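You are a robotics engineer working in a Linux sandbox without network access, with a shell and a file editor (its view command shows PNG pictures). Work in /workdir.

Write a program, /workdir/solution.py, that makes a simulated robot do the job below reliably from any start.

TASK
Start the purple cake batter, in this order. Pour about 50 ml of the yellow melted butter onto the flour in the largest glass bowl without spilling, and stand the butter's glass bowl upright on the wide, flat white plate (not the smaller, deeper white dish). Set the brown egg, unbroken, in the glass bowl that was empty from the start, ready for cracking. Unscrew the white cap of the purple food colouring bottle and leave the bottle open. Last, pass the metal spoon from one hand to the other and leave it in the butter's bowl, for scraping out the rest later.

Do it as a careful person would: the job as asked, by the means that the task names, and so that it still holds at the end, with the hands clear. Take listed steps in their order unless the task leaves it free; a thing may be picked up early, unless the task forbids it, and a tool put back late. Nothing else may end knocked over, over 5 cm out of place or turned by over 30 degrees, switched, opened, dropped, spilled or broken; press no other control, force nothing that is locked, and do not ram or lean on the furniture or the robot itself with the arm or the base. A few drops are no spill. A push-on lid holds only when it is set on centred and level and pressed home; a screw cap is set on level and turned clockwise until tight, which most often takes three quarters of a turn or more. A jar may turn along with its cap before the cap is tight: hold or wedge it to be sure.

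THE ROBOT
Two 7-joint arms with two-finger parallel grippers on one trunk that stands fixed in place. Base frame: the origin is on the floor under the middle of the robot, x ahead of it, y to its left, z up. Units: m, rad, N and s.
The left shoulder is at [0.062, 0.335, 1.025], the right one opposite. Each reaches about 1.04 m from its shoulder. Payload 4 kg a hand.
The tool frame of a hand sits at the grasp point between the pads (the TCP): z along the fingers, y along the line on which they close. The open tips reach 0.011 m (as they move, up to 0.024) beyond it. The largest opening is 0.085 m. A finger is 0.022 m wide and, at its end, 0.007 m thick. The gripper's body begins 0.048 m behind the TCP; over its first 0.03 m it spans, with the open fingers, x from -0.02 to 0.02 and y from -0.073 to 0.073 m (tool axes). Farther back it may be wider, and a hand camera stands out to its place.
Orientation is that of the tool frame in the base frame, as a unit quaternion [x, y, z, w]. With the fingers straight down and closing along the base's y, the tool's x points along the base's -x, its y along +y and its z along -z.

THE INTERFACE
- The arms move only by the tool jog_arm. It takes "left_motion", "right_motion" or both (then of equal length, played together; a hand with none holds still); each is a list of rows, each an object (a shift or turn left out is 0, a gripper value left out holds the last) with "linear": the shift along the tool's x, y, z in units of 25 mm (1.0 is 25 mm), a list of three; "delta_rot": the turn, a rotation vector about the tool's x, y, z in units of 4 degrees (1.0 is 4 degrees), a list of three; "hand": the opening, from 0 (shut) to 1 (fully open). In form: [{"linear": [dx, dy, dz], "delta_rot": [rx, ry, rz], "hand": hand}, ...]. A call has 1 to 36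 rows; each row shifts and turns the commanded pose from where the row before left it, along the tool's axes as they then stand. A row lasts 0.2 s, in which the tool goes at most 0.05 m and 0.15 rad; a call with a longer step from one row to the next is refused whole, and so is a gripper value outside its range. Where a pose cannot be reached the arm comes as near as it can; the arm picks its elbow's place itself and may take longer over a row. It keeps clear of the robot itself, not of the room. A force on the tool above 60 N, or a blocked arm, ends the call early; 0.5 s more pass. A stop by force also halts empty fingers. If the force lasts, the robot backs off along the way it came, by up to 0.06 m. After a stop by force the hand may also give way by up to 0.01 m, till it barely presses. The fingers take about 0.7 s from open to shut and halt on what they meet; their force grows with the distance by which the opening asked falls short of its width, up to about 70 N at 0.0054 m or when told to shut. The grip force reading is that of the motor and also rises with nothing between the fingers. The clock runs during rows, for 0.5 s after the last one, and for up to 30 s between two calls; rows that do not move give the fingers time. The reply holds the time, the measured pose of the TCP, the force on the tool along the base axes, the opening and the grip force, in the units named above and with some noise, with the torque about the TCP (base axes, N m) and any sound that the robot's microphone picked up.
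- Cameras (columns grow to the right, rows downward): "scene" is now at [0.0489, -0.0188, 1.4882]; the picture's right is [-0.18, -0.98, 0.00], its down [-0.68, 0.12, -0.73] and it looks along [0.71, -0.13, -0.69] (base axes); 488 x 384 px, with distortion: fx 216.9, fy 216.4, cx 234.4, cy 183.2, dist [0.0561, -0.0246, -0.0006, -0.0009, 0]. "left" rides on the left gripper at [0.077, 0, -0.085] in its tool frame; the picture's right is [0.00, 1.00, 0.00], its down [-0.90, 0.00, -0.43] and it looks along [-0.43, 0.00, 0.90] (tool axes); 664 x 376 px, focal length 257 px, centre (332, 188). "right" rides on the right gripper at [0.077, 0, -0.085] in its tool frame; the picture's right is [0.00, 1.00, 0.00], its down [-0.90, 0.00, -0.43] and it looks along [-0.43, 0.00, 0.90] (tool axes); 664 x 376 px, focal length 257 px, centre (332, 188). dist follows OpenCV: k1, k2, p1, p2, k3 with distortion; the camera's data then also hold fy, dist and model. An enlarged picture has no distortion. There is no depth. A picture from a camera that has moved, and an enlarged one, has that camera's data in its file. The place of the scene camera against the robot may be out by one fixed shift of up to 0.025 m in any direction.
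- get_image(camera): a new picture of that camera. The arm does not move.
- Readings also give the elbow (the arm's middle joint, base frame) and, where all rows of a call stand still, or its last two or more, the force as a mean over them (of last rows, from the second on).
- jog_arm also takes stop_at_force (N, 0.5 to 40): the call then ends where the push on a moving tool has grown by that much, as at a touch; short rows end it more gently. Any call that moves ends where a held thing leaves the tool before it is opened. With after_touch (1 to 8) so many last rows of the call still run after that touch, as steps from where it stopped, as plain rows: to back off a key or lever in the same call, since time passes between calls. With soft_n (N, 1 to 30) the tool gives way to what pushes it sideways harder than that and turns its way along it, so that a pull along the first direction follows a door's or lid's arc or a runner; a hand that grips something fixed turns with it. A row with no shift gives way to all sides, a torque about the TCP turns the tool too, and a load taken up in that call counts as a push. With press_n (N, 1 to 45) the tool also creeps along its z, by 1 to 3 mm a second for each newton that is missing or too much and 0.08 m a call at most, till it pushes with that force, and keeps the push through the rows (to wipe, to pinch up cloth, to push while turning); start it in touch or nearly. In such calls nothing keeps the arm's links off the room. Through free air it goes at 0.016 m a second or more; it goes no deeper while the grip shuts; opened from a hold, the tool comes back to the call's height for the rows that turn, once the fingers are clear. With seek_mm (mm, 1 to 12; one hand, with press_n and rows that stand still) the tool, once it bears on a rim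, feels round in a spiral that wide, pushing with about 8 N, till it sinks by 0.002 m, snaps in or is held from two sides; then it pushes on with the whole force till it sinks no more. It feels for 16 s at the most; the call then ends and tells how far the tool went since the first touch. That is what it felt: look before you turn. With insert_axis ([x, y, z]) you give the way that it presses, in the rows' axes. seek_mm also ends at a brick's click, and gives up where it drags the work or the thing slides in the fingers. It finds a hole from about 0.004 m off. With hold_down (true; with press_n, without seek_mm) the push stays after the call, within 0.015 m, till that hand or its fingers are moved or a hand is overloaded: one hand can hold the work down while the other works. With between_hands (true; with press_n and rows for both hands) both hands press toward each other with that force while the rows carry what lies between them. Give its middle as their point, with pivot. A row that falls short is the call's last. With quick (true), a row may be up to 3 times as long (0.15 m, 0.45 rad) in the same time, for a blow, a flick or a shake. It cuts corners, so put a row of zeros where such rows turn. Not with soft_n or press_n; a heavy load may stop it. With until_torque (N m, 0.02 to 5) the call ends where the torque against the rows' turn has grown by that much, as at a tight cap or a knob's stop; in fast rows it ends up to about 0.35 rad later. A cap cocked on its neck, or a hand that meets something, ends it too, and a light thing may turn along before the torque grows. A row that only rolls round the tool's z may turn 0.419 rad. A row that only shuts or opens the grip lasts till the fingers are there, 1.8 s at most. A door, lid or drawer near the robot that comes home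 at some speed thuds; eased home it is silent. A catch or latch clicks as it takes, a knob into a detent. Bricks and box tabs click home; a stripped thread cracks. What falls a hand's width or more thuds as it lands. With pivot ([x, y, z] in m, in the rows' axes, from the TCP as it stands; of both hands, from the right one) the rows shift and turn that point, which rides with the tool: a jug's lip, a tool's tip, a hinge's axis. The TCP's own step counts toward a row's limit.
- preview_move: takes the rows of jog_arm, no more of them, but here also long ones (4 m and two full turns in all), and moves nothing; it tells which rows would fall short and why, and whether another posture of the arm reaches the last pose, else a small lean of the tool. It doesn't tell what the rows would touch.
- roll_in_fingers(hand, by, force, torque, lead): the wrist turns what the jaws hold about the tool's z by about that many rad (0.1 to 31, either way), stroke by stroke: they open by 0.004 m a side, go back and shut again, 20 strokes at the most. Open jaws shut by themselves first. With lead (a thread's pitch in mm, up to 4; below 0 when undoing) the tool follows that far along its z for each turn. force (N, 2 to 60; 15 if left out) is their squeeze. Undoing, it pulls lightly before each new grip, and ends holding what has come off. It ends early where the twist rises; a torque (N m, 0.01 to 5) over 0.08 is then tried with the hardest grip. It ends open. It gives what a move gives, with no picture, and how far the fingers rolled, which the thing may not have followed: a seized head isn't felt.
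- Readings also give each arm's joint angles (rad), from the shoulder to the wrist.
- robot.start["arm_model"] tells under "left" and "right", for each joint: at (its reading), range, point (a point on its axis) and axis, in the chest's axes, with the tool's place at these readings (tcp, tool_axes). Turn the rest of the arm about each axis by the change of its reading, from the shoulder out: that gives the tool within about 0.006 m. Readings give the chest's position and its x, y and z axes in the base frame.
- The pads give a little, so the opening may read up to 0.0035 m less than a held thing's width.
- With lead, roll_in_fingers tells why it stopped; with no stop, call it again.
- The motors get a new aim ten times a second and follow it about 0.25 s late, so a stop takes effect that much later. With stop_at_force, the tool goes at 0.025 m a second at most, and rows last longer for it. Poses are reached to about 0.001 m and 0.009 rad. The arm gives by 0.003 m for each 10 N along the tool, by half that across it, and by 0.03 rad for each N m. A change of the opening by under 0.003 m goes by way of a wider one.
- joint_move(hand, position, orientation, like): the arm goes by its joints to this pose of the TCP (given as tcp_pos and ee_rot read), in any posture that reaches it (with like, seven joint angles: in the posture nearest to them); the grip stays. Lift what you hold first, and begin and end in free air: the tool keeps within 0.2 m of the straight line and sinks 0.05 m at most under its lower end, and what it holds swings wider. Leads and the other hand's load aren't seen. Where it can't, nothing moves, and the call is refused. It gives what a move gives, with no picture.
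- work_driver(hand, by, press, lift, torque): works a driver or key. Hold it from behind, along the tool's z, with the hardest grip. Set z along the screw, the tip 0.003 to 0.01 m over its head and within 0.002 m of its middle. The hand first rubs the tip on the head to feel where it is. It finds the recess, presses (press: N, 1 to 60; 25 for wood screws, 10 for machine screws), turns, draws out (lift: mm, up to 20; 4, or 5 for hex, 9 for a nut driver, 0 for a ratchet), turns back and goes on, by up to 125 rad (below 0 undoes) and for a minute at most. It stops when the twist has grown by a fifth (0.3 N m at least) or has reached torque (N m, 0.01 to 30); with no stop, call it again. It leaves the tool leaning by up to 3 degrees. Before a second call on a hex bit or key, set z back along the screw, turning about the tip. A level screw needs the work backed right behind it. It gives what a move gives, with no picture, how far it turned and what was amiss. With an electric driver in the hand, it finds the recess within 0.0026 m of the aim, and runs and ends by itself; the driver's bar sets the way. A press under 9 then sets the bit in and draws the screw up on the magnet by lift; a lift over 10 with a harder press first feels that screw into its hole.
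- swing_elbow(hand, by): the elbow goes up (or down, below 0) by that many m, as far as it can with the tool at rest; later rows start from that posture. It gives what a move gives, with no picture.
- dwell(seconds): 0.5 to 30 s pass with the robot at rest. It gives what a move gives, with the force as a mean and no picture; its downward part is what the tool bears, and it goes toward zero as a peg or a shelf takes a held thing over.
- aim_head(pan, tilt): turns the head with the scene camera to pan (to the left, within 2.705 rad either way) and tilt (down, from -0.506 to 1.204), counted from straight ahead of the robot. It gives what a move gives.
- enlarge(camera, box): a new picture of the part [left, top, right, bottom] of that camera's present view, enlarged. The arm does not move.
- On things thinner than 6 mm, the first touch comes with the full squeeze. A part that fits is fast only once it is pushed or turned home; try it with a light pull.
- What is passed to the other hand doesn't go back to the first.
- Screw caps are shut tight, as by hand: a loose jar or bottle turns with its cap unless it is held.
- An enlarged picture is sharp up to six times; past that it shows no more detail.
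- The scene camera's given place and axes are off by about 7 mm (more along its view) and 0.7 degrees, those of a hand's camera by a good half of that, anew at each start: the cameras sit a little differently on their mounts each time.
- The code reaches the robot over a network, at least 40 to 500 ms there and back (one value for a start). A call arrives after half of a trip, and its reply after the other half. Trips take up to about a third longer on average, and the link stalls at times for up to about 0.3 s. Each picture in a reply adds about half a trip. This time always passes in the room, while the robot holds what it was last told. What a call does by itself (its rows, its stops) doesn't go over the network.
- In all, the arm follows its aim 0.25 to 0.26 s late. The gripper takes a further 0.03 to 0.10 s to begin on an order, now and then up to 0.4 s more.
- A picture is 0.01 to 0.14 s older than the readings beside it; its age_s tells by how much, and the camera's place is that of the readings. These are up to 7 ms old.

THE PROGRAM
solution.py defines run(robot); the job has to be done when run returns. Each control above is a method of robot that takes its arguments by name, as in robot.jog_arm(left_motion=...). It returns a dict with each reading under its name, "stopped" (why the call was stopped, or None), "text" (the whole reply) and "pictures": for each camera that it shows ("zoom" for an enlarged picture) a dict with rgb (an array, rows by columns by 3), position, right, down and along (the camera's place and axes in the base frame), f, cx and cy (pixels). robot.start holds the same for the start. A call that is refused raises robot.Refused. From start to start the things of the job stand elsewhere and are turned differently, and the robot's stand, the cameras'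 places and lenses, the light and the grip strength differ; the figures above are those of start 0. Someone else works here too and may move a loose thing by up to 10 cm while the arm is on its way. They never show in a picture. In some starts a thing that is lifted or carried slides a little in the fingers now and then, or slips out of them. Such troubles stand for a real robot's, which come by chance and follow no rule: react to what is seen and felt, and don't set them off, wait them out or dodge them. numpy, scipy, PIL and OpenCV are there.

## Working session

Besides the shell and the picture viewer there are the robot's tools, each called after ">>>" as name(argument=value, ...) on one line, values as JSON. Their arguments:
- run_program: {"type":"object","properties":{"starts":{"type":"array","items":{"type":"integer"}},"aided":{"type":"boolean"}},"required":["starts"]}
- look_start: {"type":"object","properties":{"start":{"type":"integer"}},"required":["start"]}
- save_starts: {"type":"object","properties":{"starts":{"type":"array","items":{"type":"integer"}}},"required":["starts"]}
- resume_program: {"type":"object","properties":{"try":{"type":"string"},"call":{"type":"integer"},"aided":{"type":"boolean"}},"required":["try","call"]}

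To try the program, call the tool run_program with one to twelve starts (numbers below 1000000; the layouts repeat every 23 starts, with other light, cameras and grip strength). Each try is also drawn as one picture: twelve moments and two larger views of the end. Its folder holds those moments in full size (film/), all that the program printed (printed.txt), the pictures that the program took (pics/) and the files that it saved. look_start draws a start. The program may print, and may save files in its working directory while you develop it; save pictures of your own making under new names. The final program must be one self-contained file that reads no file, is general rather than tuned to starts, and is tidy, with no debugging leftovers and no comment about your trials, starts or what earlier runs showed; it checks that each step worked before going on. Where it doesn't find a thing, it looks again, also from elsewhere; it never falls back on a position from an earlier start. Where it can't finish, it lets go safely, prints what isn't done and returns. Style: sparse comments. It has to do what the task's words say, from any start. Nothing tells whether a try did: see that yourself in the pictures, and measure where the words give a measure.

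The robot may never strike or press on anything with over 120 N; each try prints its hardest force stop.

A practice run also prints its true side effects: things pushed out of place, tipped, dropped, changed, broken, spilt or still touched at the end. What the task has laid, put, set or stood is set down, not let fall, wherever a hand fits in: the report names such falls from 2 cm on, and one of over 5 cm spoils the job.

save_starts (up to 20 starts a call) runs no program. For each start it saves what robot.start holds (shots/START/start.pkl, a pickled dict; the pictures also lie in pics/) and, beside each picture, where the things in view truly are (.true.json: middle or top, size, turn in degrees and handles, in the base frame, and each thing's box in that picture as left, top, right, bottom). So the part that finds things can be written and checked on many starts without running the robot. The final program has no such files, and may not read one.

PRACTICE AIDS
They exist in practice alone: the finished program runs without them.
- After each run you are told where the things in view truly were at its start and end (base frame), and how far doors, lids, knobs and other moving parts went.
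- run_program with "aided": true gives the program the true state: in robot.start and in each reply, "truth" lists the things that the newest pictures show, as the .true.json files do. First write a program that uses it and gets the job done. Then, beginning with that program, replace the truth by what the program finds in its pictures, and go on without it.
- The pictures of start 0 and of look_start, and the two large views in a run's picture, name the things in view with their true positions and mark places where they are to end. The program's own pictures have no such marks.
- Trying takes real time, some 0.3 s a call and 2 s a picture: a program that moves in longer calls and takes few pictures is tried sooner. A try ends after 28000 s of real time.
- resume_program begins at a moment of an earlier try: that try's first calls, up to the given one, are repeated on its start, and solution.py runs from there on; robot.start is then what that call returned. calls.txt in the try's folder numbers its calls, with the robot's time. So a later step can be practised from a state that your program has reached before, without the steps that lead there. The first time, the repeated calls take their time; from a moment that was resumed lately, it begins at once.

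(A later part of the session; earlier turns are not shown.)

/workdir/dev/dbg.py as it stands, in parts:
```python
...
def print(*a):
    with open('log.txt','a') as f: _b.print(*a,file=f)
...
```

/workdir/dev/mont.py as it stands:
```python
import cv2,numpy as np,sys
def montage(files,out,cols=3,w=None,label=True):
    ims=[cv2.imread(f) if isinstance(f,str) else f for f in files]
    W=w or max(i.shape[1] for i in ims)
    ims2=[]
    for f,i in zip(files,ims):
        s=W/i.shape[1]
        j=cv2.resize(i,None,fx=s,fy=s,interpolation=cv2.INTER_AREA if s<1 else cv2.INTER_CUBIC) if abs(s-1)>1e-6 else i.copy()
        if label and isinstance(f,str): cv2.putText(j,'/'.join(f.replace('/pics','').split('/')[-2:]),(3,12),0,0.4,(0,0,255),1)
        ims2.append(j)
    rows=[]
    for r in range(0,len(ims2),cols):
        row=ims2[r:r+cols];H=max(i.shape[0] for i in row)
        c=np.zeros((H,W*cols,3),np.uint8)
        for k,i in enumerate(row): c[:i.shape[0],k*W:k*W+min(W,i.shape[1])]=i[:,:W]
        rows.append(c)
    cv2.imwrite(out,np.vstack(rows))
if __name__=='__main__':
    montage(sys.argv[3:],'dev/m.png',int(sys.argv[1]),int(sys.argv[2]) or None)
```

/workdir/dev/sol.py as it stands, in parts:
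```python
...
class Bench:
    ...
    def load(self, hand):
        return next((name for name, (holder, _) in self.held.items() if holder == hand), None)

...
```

View /workdir/dev/m.png

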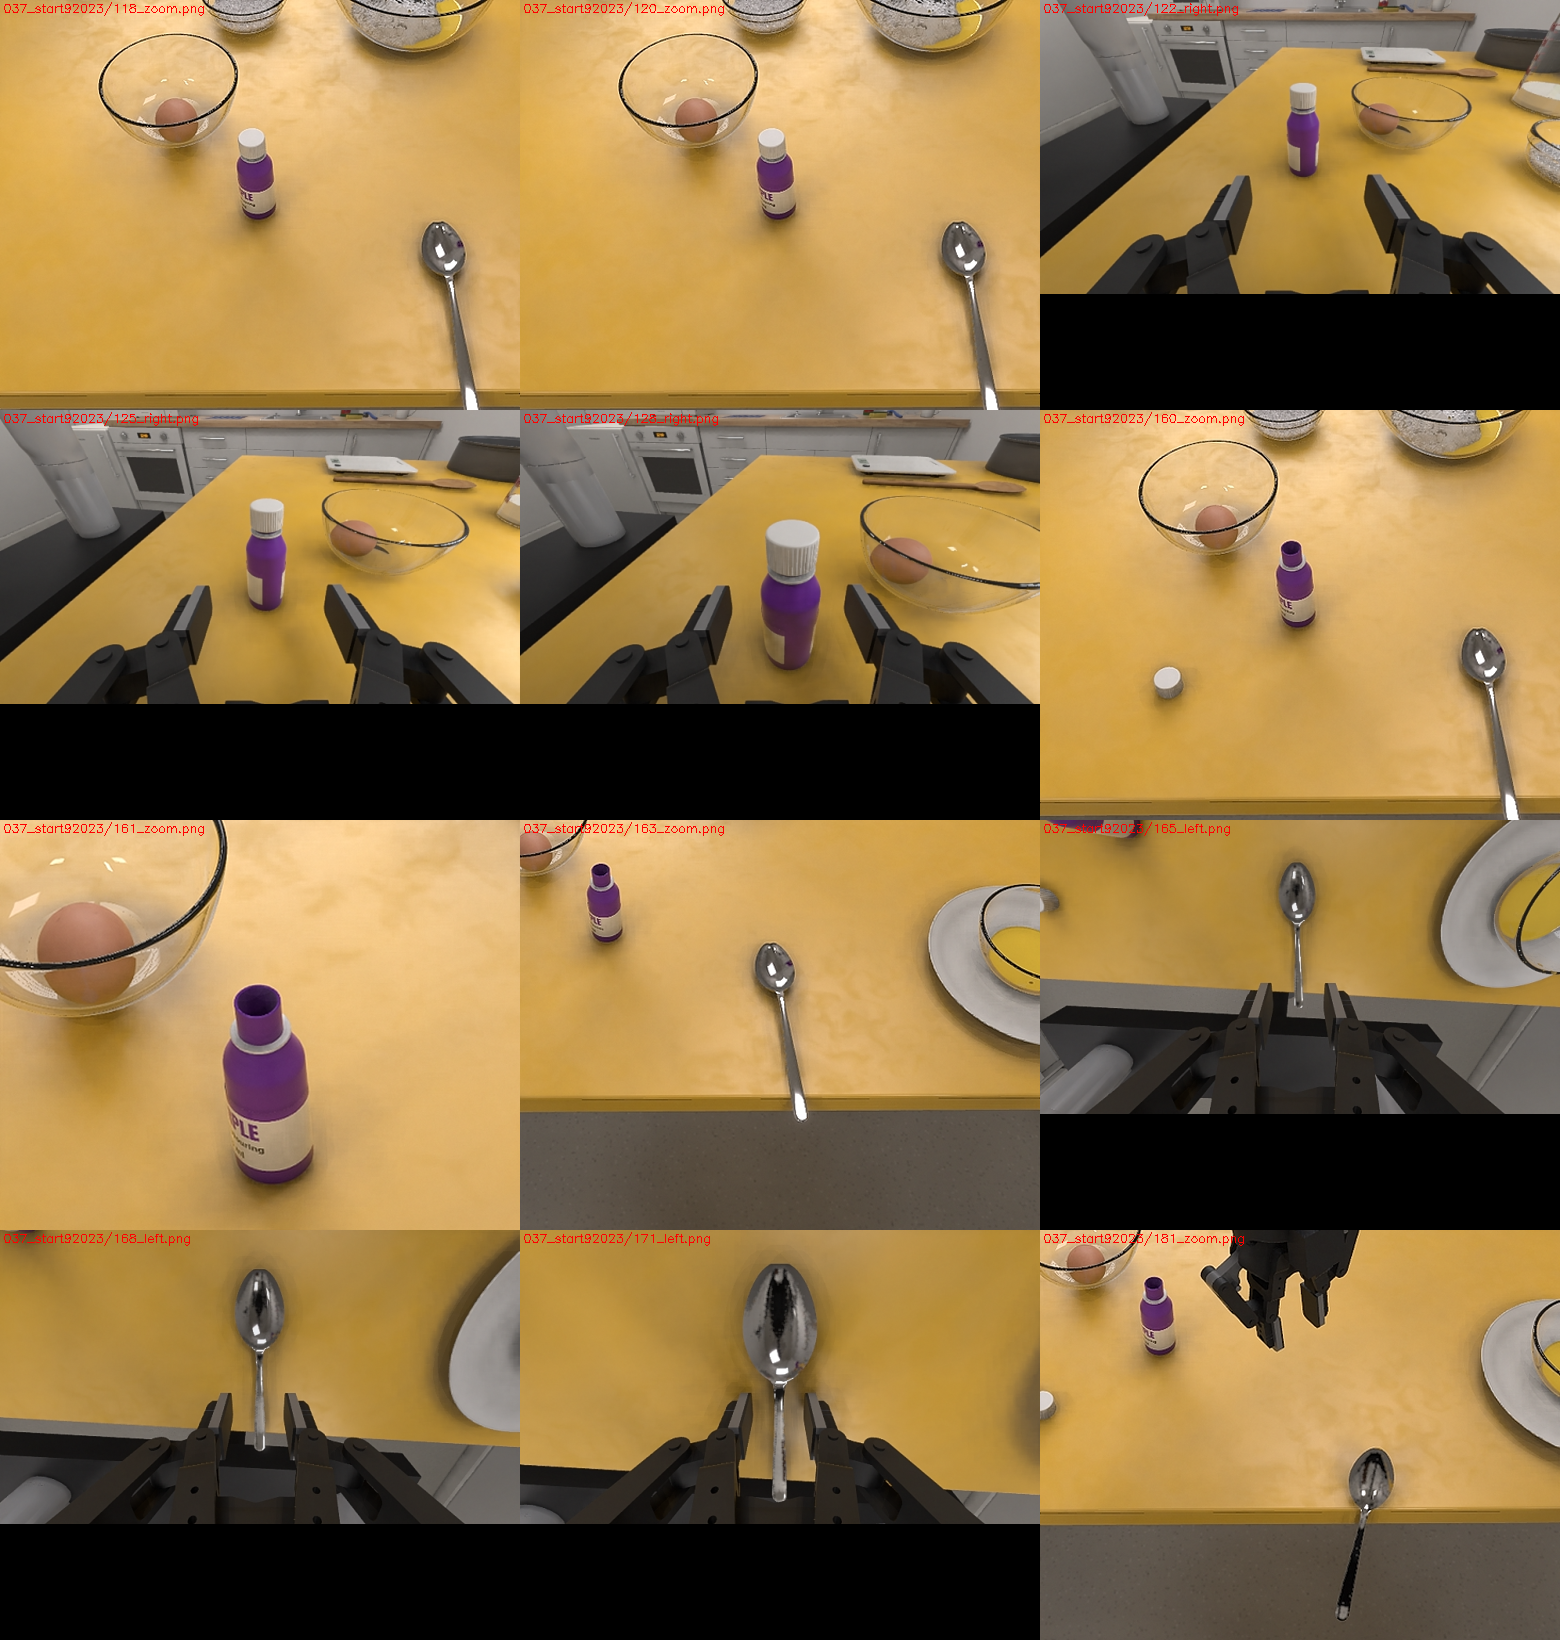

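```bash
cd /workdir && cat > solution.py <<'EOF'
import numpy as np
def run(robot):
    s = robot.start
    def show(tag, s):
        print(tag, s["time_s"], s["left_tcp_pos"], s["left_ee_rot"], s["left_opening"], s["left_grip_force"], s["left_contact_force"], s["left_torque"])
    show("after lift", s)
    robot.get_image(camera="left")
    robot.enlarge(camera="left", box=[232, 150, 432, 376])
    robot.enlarge(camera="scene", box=[230, 170, 330, 280])
EOF
cat dev/build.py; cat dev/e0.py | head -40
```

```text
import sys,glob
parts=sorted(glob.glob('/workdir/dev/src/*.py'))
exp=sys.argv[1] if len(sys.argv)>1 else None
full=''.join(open(p).read() for p in parts)
open('/workdir/dev/sol.py','w').write(full)
if exp: s=full+'\n\n'+open('/workdir/dev/dbg.py').read()+'\n\n'+open(exp).read()
else: s=''.join(l for l in full.splitlines(True) if not l.rstrip().endswith('# DEBUG'))
open('/workdir/solution.py','w').write(s)
compile(s,'solution.py','exec')
print('built',len(s.splitlines()),'lines')
```

>>> resume_program(try="037_start92023", call=143)

```text
start 92023: the program ran to its end; ended at 310 s after 3 calls; force stops 0; side effects: spoon is still touched; picture: runs/038_start92023/film.png
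truly, at the start (base frame, m): glass butter bowl middle [0.72, -0.375, 0.878], turned -65.0 degrees; large glass mixing bowl middle [0.823, -0.092, 0.895], turned 104.0 degrees; side plate middle [0.488, -0.359, 0.86], turned -71.0 degrees; egg middle [0.562, 0.322, 0.878], turned -130.0 degrees; spare glass bowl middle [0.664, 0.166, 0.88], turned 97.0 degrees; food colouring bottle middle [0.543, 0.071, 0.898], turned -150.0 degrees; spoon middle [0.42, -0.106, 0.859], turned 4.0 degrees; bottle cap middle [0.543, 0.071, 0.941], turned -150.0 degrees
truly, at the end (base frame, m): glass butter bowl middle [0.491, -0.361, 0.885], turned -60.0 degrees; large glass mixing bowl middle [0.823, -0.092, 0.895], turned 104.0 degrees; side plate middle [0.488, -0.359, 0.86], turned -71.0 degrees; egg middle [0.634, 0.158, 0.877], turned -94.0 degrees; spare glass bowl middle [0.664, 0.166, 0.88], turned 97.0 degrees; food colouring bottle middle [0.541, 0.071, 0.898], turned -151.0 degrees; spoon middle [0.42, -0.105, 0.899], turned 4.0 degrees; bottle cap middle [0.459, 0.182, 0.858], turned 150.0 degrees
truly, parts that move: kitchen scale tare button slides from 0 (shut) to 2 (open) mm: -0 at the start, -0 to -0 on the way, -0 at the end; fast button slides from 0 (shut) to 3 (open) mm: -0 at the start, -0 to -0 on the way, -0 at the end; slow button slides from 0 (shut) to 3 (open) mm: -0 at the start, -0 to -0 on the way, -0 at the end; kitchen timer dial turns from 0 (shut) to 355 (open) degrees: 0 at the start, 0 to 0 on the way, 0 at the end
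after lift 308.1 [0.432, -0.1043, 0.9176] [0.999, 0.038, 0.002, -0.002] 0.0068 61.3 [-1.2, 0.4, -0.2] [0.06, 0.01, 0.01]
```

```bash
cd /workdir && head -3 solution.py && cp dev/final_v4.py solution.py && cmp solution.py dev/final_v4.py && echo restored; ls runs | tail -3; ls runs/038_start92023/pics | tail; python3 dev/mont.py 3 520 $(ls runs/038_start92023/pics/*.png | tail -3)
```

```text
import numpy as np
def run(robot):
    s = robot.start
restored
037_start92022
037_start92023
038_start92023
176_left.json
176_left.png
177_zoom.json
177_zoom.png
178_zoom.json
178_zoom.png
```

View /workdir/dev/m.png

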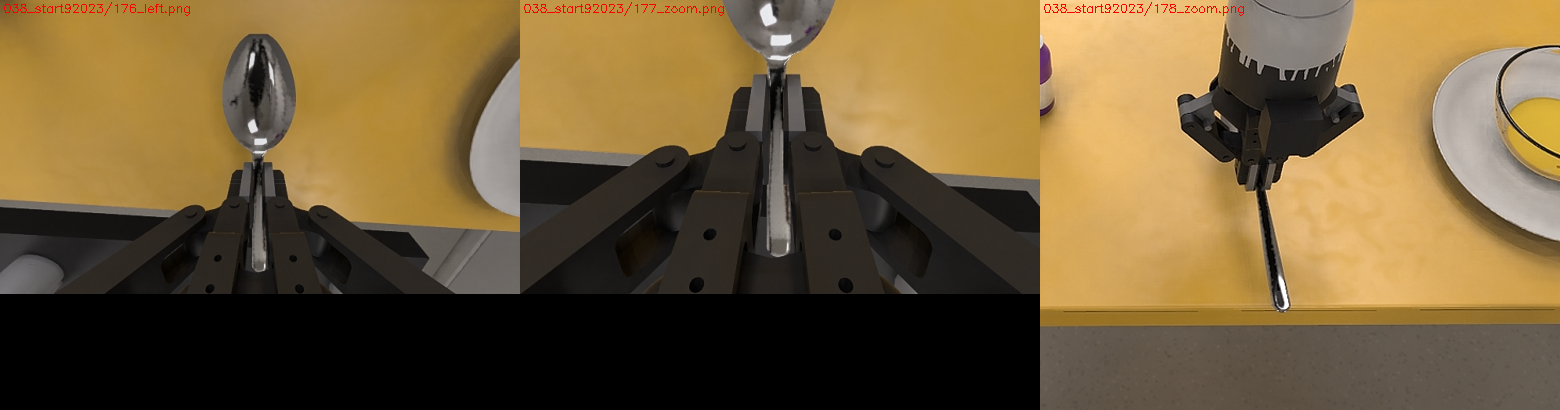

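```bash
cd /workdir && for r in 036_start92003 036_start92005 036_start92007 037_start92018; do echo $r; ls runs/$r/pics | grep png | awk -F_ '$1>158' | tr '\n' ' '; echo; done; sed -n 200,249p dev/src/d_things.py; grep -n "def distance_outside" -A8 dev/src/*.py;  grep -n "def clearance" -A10 dev/src/*.py; grep -n "def sample_path" -A22 dev/src/a_geom.py
```

```text
036_start92003
160_left.png 163_left.png 170_zoom.png 172_zoom.png 174_zoom.png 177_zoom.png 190_zoom.png 191_right.png 193_zoom.png 194_zoom.png 195_zoom.png 196_zoom.png 198_left.png 203_right.png 205_right.png 208_right.png 210_right.png 211_zoom.png 213_zoom.png 214_zoom.png 215_zoom.png 216_zoom.png 219_left.png 222_right.png 224_right.png 229_zoom.png 230_zoom.png 233_zoom.png 234_right.png 235_zoom.png 239_zoom.png 244_zoom.png 
036_start92005
160_zoom.png 161_zoom.png 163_zoom.png 167_left.png 169_left.png 172_left.png 182_zoom.png 184_left.png 186_left.png 189_left.png 190_zoom.png 197_zoom.png 199_zoom.png 201_zoom.png 205_zoom.png 211_zoom.png 212_zoom.png 215_zoom.png 216_right.png 220_zoom.png 224_zoom.png 
036_start92007
159_zoom.png 160_zoom.png 162_zoom.png 165_left.png 167_left.png 170_left.png 178_zoom.png 180_left.png 182_left.png 185_left.png 192_zoom.png 194_zoom.png 196_zoom.png 200_zoom.png 205_zoom.png 206_zoom.png 209_zoom.png 210_right.png 214_zoom.png 218_zoom.png 
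037_start92018
160_left.png 162_left.png 165_left.png 173_zoom.png 175_left.png 177_left.png 180_left.png 187_zoom.png 189_zoom.png 191_zoom.png 194_zoom.png 200_zoom.png 201_zoom.png 203_zoom.png 204_right.png 208_zoom.png 212_zoom.png 
    return white.mean() if len(white) > 20 else np.nan


def find_spoon(view, table, near):
    """The pose of the lying spoon: its middle on the table, x toward its scoop."""
    plan = Plan(view, table + 0.011, *region(near, 0.26))
    flat = plan.read(view.plain)
    angles = np.arange(180) * 2 * np.pi / 180
    turns = np.array([turn(a * Z) for a in angles])
    line = spoon_edge(np.linspace(-0.085, 0.015, 20)) * [1, 0, 1] - [SPOON_SCOOP, 0, 0.011]
    guesses = []
    for scoop in plan.best(plan.mean(flat, 0, 0.014) - plan.mean(flat, 0.036, 0.044, 0.4), 10, 0.15):
        pixels = [view.project(scoop + np.einsum("aij,nj->ani", turns, line + side * Y)) for side in (0, -0.011, 0.011)]
        middle, left, right = (view.read(view.plain, p) for p in pixels)
        score = np.mean(np.clip(middle - np.maximum(left, right), 0, 0.5) * view.shows(pixels[0]), 1)
        angle = angles[score.argmax()]
        guesses.append((score.max(), [*(scoop - SPOON_SCOOP * heading(angle))[:2], angle]))
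    found = []
    for score, guess in sorted(guesses, key=lambda g: -g[0])[:3]:
        if score > 0.06:
            x, support = fit_outline(view, view.plain, 0.1,
                                     lambda x: [view.project(upright(x, table, x[2]).apply(SPOON))],
                                     guess, at_height(guess, table), (0.005, 0.004, 0.003))
            found.append((support, upright(x, table, x[2])))
    return best_of(found, 0.5)


def match_spoon(view, guess, frame, spans):
    """The spoon near a guess, shifted along the frame's x and z and turned about its y by up to these spans."""
    edge = spoon_edge(np.linspace(-0.088, 0.09, 30))
    inner, outer = (np.vstack([edge + by * Y, (edge + by * Y) * [1, -1, 1]]) for by in (-0.0022, 0.0022))
    points = (frame.inverse() @ guess).apply(np.vstack([inner, outer]))
    coarse, fine = (0.003, 0.003, 0.03), (0.001, 0.001, 0.008)
    best = np.zeros(3)
    for reach, step in ((spans, coarse), (coarse, fine)):
        xs, zs, angles = (b + np.arange(-r, r + s / 2, s) for b, r, s in zip(best, reach, step))
        shifts = np.array([[x, 0, z] for x in xs for z in zs])
        score = -1.0
        for angle in angles:
            pixels = view.project(frame.apply(points @ turn(angle * Y).T + shifts[:, None]))
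            inside, outside = np.split(view.read(view.rgb, pixels), 2, 1)
            seen = np.logical_and(*np.split(view.shows(pixels), 2, 1))
            contrast = np.minimum(np.abs(inside - outside).max(-1) / (0.25 * view.table_colour[0]), 1)
            scores = (np.sum(contrast * seen, 1) + 0.3 * 10) / (seen.sum(1) + 10)
            if scores.max() > score:
                score, best = scores.max(), np.array([*shifts[scores.argmax(), ::2], angle])
    change = Pose(best[0] * X + best[1] * Z, turn(best[2] * Y))
    return best_of([(score, frame @ change @ frame.inverse() @ guess)], 0.55)


dev/src/c_view.py:130:def distance_outside(pixels, polygon):
dev/src/c_view.py-131-    """Signed distance of pixels from a polygon."""
dev/src/c_view.py-132-    sides = np.roll(polygon, -1, 0) - polygon
dev/src/c_view.py-133-    offsets = pixels[:, None] - polygon
dev/src/c_view.py-134-    share = np.clip(np.sum(offsets * sides, 2) / (np.sum(sides * sides, 1) + 1e-12), 0, 1)
dev/src/c_view.py-135-    distances = np.linalg.norm(offsets - share[..., None] * sides, axis=2)
dev/src/c_view.py-136-    rows, nearest = np.arange(len(pixels)), distances.argmin(1)
dev/src/c_view.py-137-    side = offsets[rows, nearest, 0] * sides[nearest, 1] - offsets[rows, nearest, 1] * sides[nearest, 0]
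dev/src/c_view.py-138-    return distances[rows, nearest] * np.sign(side * area(polygon))
dev/src/a_geom.py:113:def clearance(spheres, others):
dev/src/a_geom.py-114-    """The least room between two sets of spheres, each given as rows of x, y, z and radius."""
dev/src/a_geom.py-115-    return float((cdist(spheres[:, :3], others[:, :3]) - spheres[:, 3:] - others[:, 3]).min(initial=1.0))
dev/src/a_geom.py-116-
dev/src/a_geom.py-117-
dev/src/a_geom.py-118-def beads(start, end, radius, count):
dev/src/a_geom.py-119-    return np.column_stack([np.linspace(start, end, count), np.full(count, radius)])
dev/src/a_geom.py-120-
dev/src/a_geom.py-121-
dev/src/a_geom.py-122-def sample_path(poses, step, step_angle, ease=0):
dev/src/a_geom.py-123-    """Poses along a polyline, at most one step apart, gathering and losing speed over `ease` rows."""
122:def sample_path(poses, step, step_angle, ease=0):
123-    """Poses along a polyline, at most one step apart, gathering and losing speed over `ease` rows."""
124-    lengths = [max(d / step, a / step_angle, 1e-6) for d, a in (u.gap(v) for u, v in zip(poses, poses[1:]))]
125-    marks = np.concatenate([[0], np.cumsum(lengths)])
126-    for count in itertools.count(max(1, int(np.ceil(marks[-1] - 1e-3)))):
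127-        rows = np.arange(1, count + 1)
128-        speeds = np.minimum(1, np.minimum(rows, rows[::-1]) / (ease + 1))
129-        if speeds.sum() >= marks[-1] - 1e-3:
130-            break
131-    path = []
132-    for s in np.cumsum(speeds) / speeds.sum() * marks[-1]:
133-        k = min(np.searchsorted(marks, s, side="right") - 1, len(lengths) - 1)
134-        path.append(poses[k].toward(poses[k + 1], (s - marks[k]) / lengths[k]))
135-    return path
136-
137-
138-class Chain:
139-    """Kinematics of one arm."""
140-
141-    def __init__(self, model, chest):
142-        self.q0 = np.array(model["at"])
143-        self.low, self.high = np.array(model["range"]).T
144-        self.points = chest.apply(model["point"])
```

```bash
cd /workdir && R=runs; python3 dev/mont.py 4 390 $R/036_start92003/pics/177_zoom.png $R/036_start92003/pics/190_zoom.png $R/036_start92003/pics/211_zoom.png $R/036_start92003/pics/229_zoom.png $R/036_start92005/pics/163_zoom.png $R/036_start92005/pics/182_zoom.png $R/036_start92007/pics/162_zoom.png $R/036_start92007/pics/178_zoom.png $R/037_start92018/pics/160_left.png $R/037_start92018/pics/173_zoom.png $R/036_start92003/pics/222_right.png $R/036_start92003/pics/244_zoom.png
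```

```text
(no output)
```

View /workdir/dev/m.png

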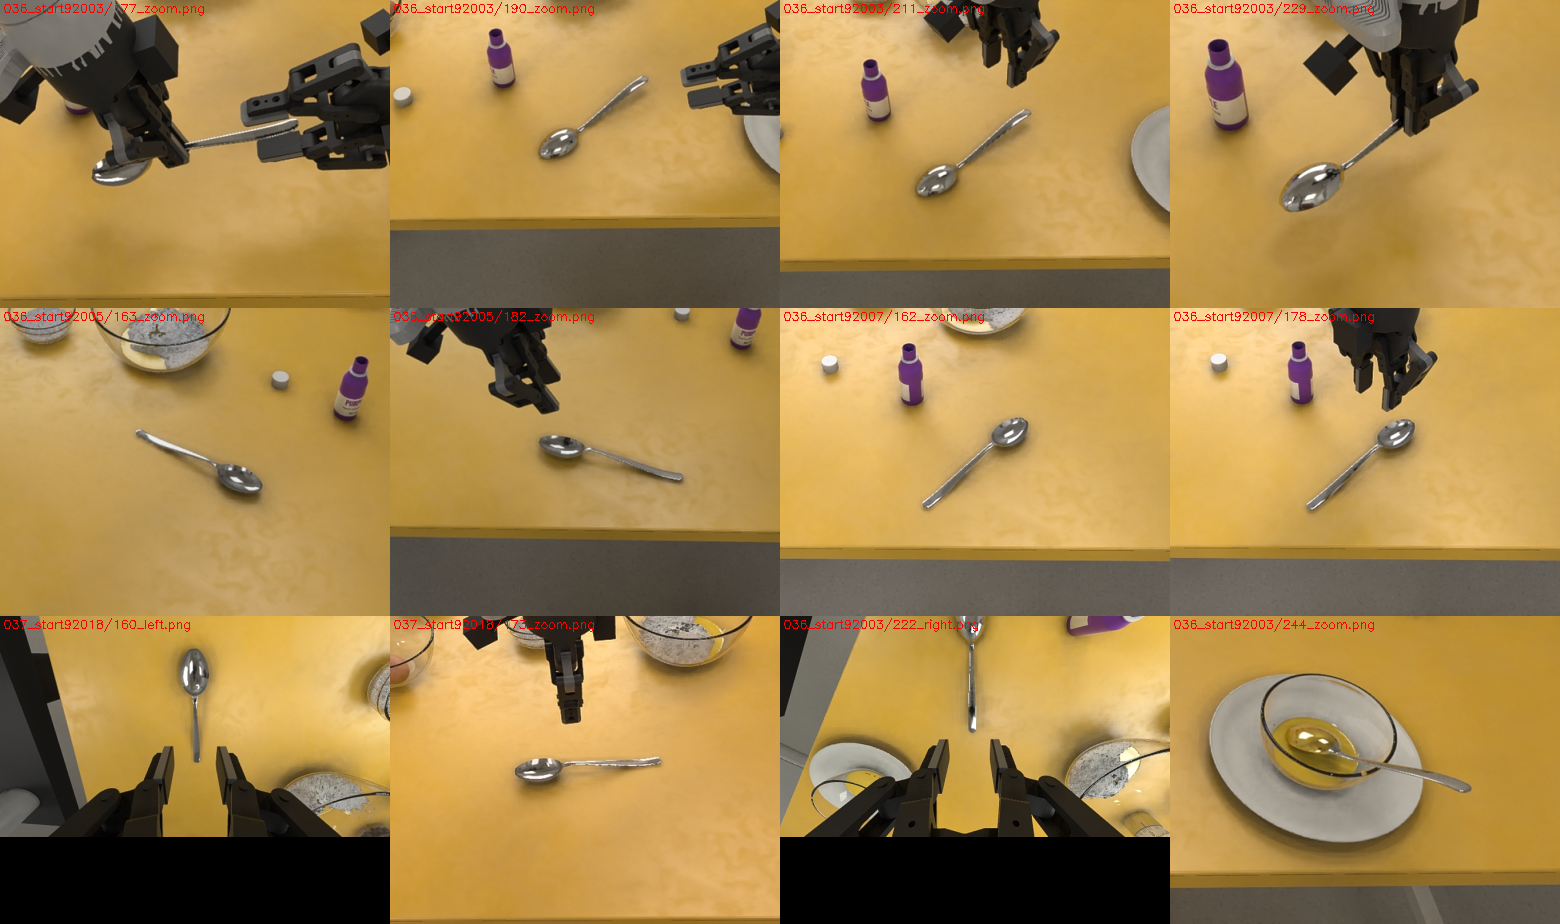

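```bash
cd /workdir && sed -n 128,165p runs/036_start92003/calls.txt | tr '\n' ';'; python3 - <<'EOF'
import json
for n in ("170_zoom","172_zoom","174_zoom","177_zoom","190_zoom"):
    d=json.load(open(f"/workdir/runs/036_start92003/pics/{n}.json")); print(n,{k:d[k] for k in d if 'time' in k or 'age' in k}, list(d))
EOF
```

```text
128 251.8 s enlarge;129 252.0 s enlarge;130 253.0 s jog_arm;131 253.0 s enlarge;132 258.1 s jog_arm;133 258.2 s get_image;134 260.0 s jog_arm;135 260.0 s get_image;136 261.0 s jog_arm;137 264.2 s jog_arm;138 264.2 s get_image;139 265.6 s jog_arm;140 267.1 s jog_arm;141 268.1 s jog_arm;142 274.4 s jog_arm;143 275.1 s jog_arm;144 275.2 s enlarge;145 279.4 s jog_arm;146 279.4 s enlarge;147 281.1 s jog_arm;148 281.1 s enlarge;149 282.1 s jog_arm;150 285.2 s jog_arm;151 285.3 s enlarge;152 287.0 s jog_arm;153 288.4 s jog_arm;154 289.2 s jog_arm;155 291.1 s jog_arm;156 299.1 s joint_move;157 299.9 s jog_arm;158 301.0 s jog_arm;159 302.2 s jog_arm;160 303.9 s jog_arm;161 304.9 s jog_arm;162 304.9 s enlarge;163 305.3 s get_image;164 310.0 s jog_arm;165 310.1 s enlarge;170_zoom {'age_s': 0.038} ['position', 'right', 'down', 'along', 'f', 'cx', 'cy', 'age_s']
172_zoom {'age_s': 0.051} ['position', 'right', 'down', 'along', 'f', 'cx', 'cy', 'age_s']
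174_zoom {'age_s': 0.03} ['position', 'right', 'down', 'along', 'f', 'cx', 'cy', 'age_s']
177_zoom {'age_s': 0.05} ['position', 'right', 'down', 'along', 'f', 'cx', 'cy', 'age_s']
190_zoom {'age_s': 0.032} ['position', 'right', 'down', 'along', 'f', 'cx', 'cy', 'age_s']
```

```bash
cd /workdir && cat > solution.py <<'EOF'
import numpy as np
def run(robot):
    def show(tag, s):
        print(tag, s["time_s"], s.get("stopped"))
        for h in ("left", "right"):
            print("   ", h, s[h+"_tcp_pos"], s[h+"_opening"], s[h+"_grip_force"], s[h+"_contact_force"], s[h+"_torque"])
    show("start", robot.start)
    print(robot.start.get("text", "")[:400])
    robot.get_image(camera="right")
    robot.enlarge(camera="scene", box=[180, 160, 320, 270])
EOF
```

```text
(no output)
```

>>> resume_program(try="036_start92003", call=152)

```text
start 92003: the program ran to its end; ended at 287 s after 2 calls; force stops 0; side effects: spoon is still touched; picture: runs/039_start92003/film.png
truly, at the start (base frame, m): glass butter bowl middle [0.74, -0.199, 0.878], turned 48.0 degrees; large glass mixing bowl middle [0.8, 0.001, 0.895], turned -90.0 degrees; side plate middle [0.468, -0.31, 0.86], turned -10.0 degrees; egg middle [0.532, 0.022, 0.878], turned 106.0 degrees; spare glass bowl middle [0.668, 0.344, 0.88], turned 57.0 degrees; food colouring bottle middle [0.566, 0.116, 0.898], turned -168.0 degrees; spoon middle [0.434, -0.051, 0.859], turned -77.0 degrees; bottle cap middle [0.566, 0.116, 0.941], turned -168.0 degrees
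truly, at the end (base frame, m): glass butter bowl middle [0.47, -0.311, 0.885], turned 45.0 degrees; large glass mixing bowl middle [0.8, 0.001, 0.895], turned -90.0 degrees; side plate middle [0.468, -0.31, 0.86], turned -10.0 degrees; egg middle [0.684, 0.317, 0.877], turned 52.0 degrees; spare glass bowl middle [0.668, 0.343, 0.88], turned 57.0 degrees; food colouring bottle middle [0.568, 0.116, 0.898], turned -166.0 degrees; spoon middle [0.44, 0.001, 0.941], turned 90.0 degrees; bottle cap middle [0.531, 0.252, 0.858], turned 132.0 degrees; glass sugar bowl middle [0.836, 0.153, 0.872], turned -90.0 degrees
truly, parts that move: kitchen scale tare button slides from 0 (shut) to 2 (open) mm: -0 at the start, -0 to -0 on the way, -0 at the end; kitchen timer dial turns from 0 (shut) to 355 (open) degrees: 0 at the start, 0 to 0 on the way, 0 at the end; fast button slides from 0 (shut) to 3 (open) mm: -0 at the start, -0 to -0 on the way, -0 at the end; slow button slides from 0 (shut) to 3 (open) mm: -0 at the start, -0 to -0 on the way, -0 at the end
start 287.0 None
    left [0.4395, 0.0205, 0.9518] 0.0064 63.4 [-1.5, 1.4, 4.6] [0.21, -0.05, -0.01]
    right [0.44, -0.0711, 0.9649] 0.0036 60.0 [1.1, -1.4, 0.2] [-0.62, 0.01, -0.04]
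time_s: 287.0
left_tcp_pos: [0.4395, 0.0205, 0.9518]
left_ee_rot: [0.692, 0.689, -0.147, 0.157]
left_contact_force: [-1.5, 1.4, 4.6]
left_mean force: [-0.03, 0.17, 1.97]
left_torque: [0.21, -0.05, -0.01]
left_opening: 0.0064
left_grip_force: 63.4
left_joint angles: [0.234, 0.41, -0.288, 1.789, -0.377, 0.773, -1.806]
left_elbow: [0.2225, 0.295, 1.4113]
right_tcp_pos: [0.44, -0.0711, 0.9649]
right_e
```

>>> resume_program(try="036_start92003", call=153)

```text
start 92003: the program ran to its end; ended at 289 s after 2 calls; force stops 0; side effects: spoon is still touched; picture: runs/040_start92003/film.png
truly, at the start (base frame, m): glass butter bowl middle [0.74, -0.199, 0.878], turned 48.0 degrees; large glass mixing bowl middle [0.8, 0.001, 0.895], turned -90.0 degrees; side plate middle [0.468, -0.31, 0.86], turned -10.0 degrees; egg middle [0.532, 0.022, 0.878], turned 106.0 degrees; spare glass bowl middle [0.668, 0.344, 0.88], turned 57.0 degrees; food colouring bottle middle [0.566, 0.116, 0.898], turned -168.0 degrees; spoon middle [0.434, -0.051, 0.859], turned -77.0 degrees; bottle cap middle [0.566, 0.116, 0.941], turned -168.0 degrees
truly, at the end (base frame, m): glass butter bowl middle [0.47, -0.311, 0.885], turned 45.0 degrees; large glass mixing bowl middle [0.8, 0.001, 0.895], turned -90.0 degrees; side plate middle [0.468, -0.31, 0.86], turned -10.0 degrees; egg middle [0.684, 0.317, 0.877], turned 52.0 degrees; spare glass bowl middle [0.668, 0.343, 0.88], turned 57.0 degrees; food colouring bottle middle [0.568, 0.116, 0.898], turned -166.0 degrees; spoon middle [0.439, 0.002, 0.944], turned 90.0 degrees; bottle cap middle [0.531, 0.252, 0.858], turned 132.0 degrees; glass sugar bowl middle [0.836, 0.153, 0.872], turned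 -90.0 degrees
start 288.4 None
    left [0.4395, 0.0207, 0.9517] 0.0348 0.0 [-1.0, 0.6, 0.8] [-0.02, -0.02, 0.01]
    right [0.4397, -0.0707, 0.966] 0.0036 59.8 [0.7, -0.6, 0.2] [-0.03, -0.01, -0.02]
time_s: 288.4
left_tcp_pos: [0.4395, 0.0207, 0.9517]
left_ee_rot: [0.692, 0.689, -0.147, 0.158]
left_contact_force: [-1.0, 0.6, 0.8]
left_mean force: [-0.03, -0.1, 0.68]
left_torque: [-0.02, -0.02, 0.01]
left_opening: 0.0348
left_grip_force: 0.0
left_joint angles: [0.232, 0.408, -0.29, 1.791, -0.379, 0.771, -1.803]
left_elbow: [0.2225, 0.295, 1.4113]
right_tcp_pos: [0.4397, -0.0707, 0.966]
right_e
```

>>> resume_program(try="036_start92003", call=154)

```text
start 92003: the program ran to its end; ended at 290 s after 2 calls; force stops 0; side effects: spoon is still touched; picture: runs/041_start92003/film.png
truly, at the start (base frame, m): glass butter bowl middle [0.74, -0.199, 0.878], turned 48.0 degrees; large glass mixing bowl middle [0.8, 0.001, 0.895], turned -90.0 degrees; side plate middle [0.468, -0.31, 0.86], turned -10.0 degrees; egg middle [0.532, 0.022, 0.878], turned 106.0 degrees; spare glass bowl middle [0.668, 0.344, 0.88], turned 57.0 degrees; food colouring bottle middle [0.566, 0.116, 0.898], turned -168.0 degrees; spoon middle [0.434, -0.051, 0.859], turned -77.0 degrees; bottle cap middle [0.566, 0.116, 0.941], turned -168.0 degrees
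truly, at the end (base frame, m): glass butter bowl middle [0.47, -0.311, 0.885], turned 45.0 degrees; large glass mixing bowl middle [0.8, 0.001, 0.895], turned -90.0 degrees; side plate middle [0.468, -0.31, 0.86], turned -10.0 degrees; egg middle [0.684, 0.317, 0.877], turned 52.0 degrees; spare glass bowl middle [0.668, 0.343, 0.88], turned 57.0 degrees; food colouring bottle middle [0.568, 0.116, 0.898], turned -166.0 degrees; spoon middle [0.439, 0.002, 0.944], turned 90.0 degrees; bottle cap middle [0.531, 0.252, 0.858], turned 132.0 degrees; glass sugar bowl middle [0.836, 0.153, 0.872], turned -90.0 degrees
start 289.9 None
    left [0.439, 0.0457, 1.0043] 0.0347 0.1 [-1.0, 0.6, 0.6] [0.0, -0.01, 0.03]
    right [0.4396, -0.0708, 0.9661] 0.0032 60.2 [0.0, 0.6, 0.1] [-0.02, -0.02, 0.0]
time_s: 289.9
left_tcp_pos: [0.439, 0.0457, 1.0043]
left_ee_rot: [0.691, 0.69, -0.15, 0.155]
left_contact_force: [-1.0, 0.6, 0.6]
left_torque: [0.0, -0.01, 0.03]
left_opening: 0.0347
left_grip_force: 0.1
left_joint angles: [0.18, 0.321, -0.272, 1.724, -0.379, 0.948, -1.801]
left_elbow: [0.1908, 0.3121, 1.425]
right_tcp_pos: [0.4396, -0.0708, 0.9661]
right_ee_rot: [0.808, 0.004, 0.004, -0.589]
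righ
```

```bash
cd /workdir && cp dev/final_v4.py solution.py; python3 dev/mont.py 2 640 $(for d in runs/039_* runs/040_* runs/041_*; do ls $d/pics/*.png | tail -2; done)
```

```text
(no output)
```

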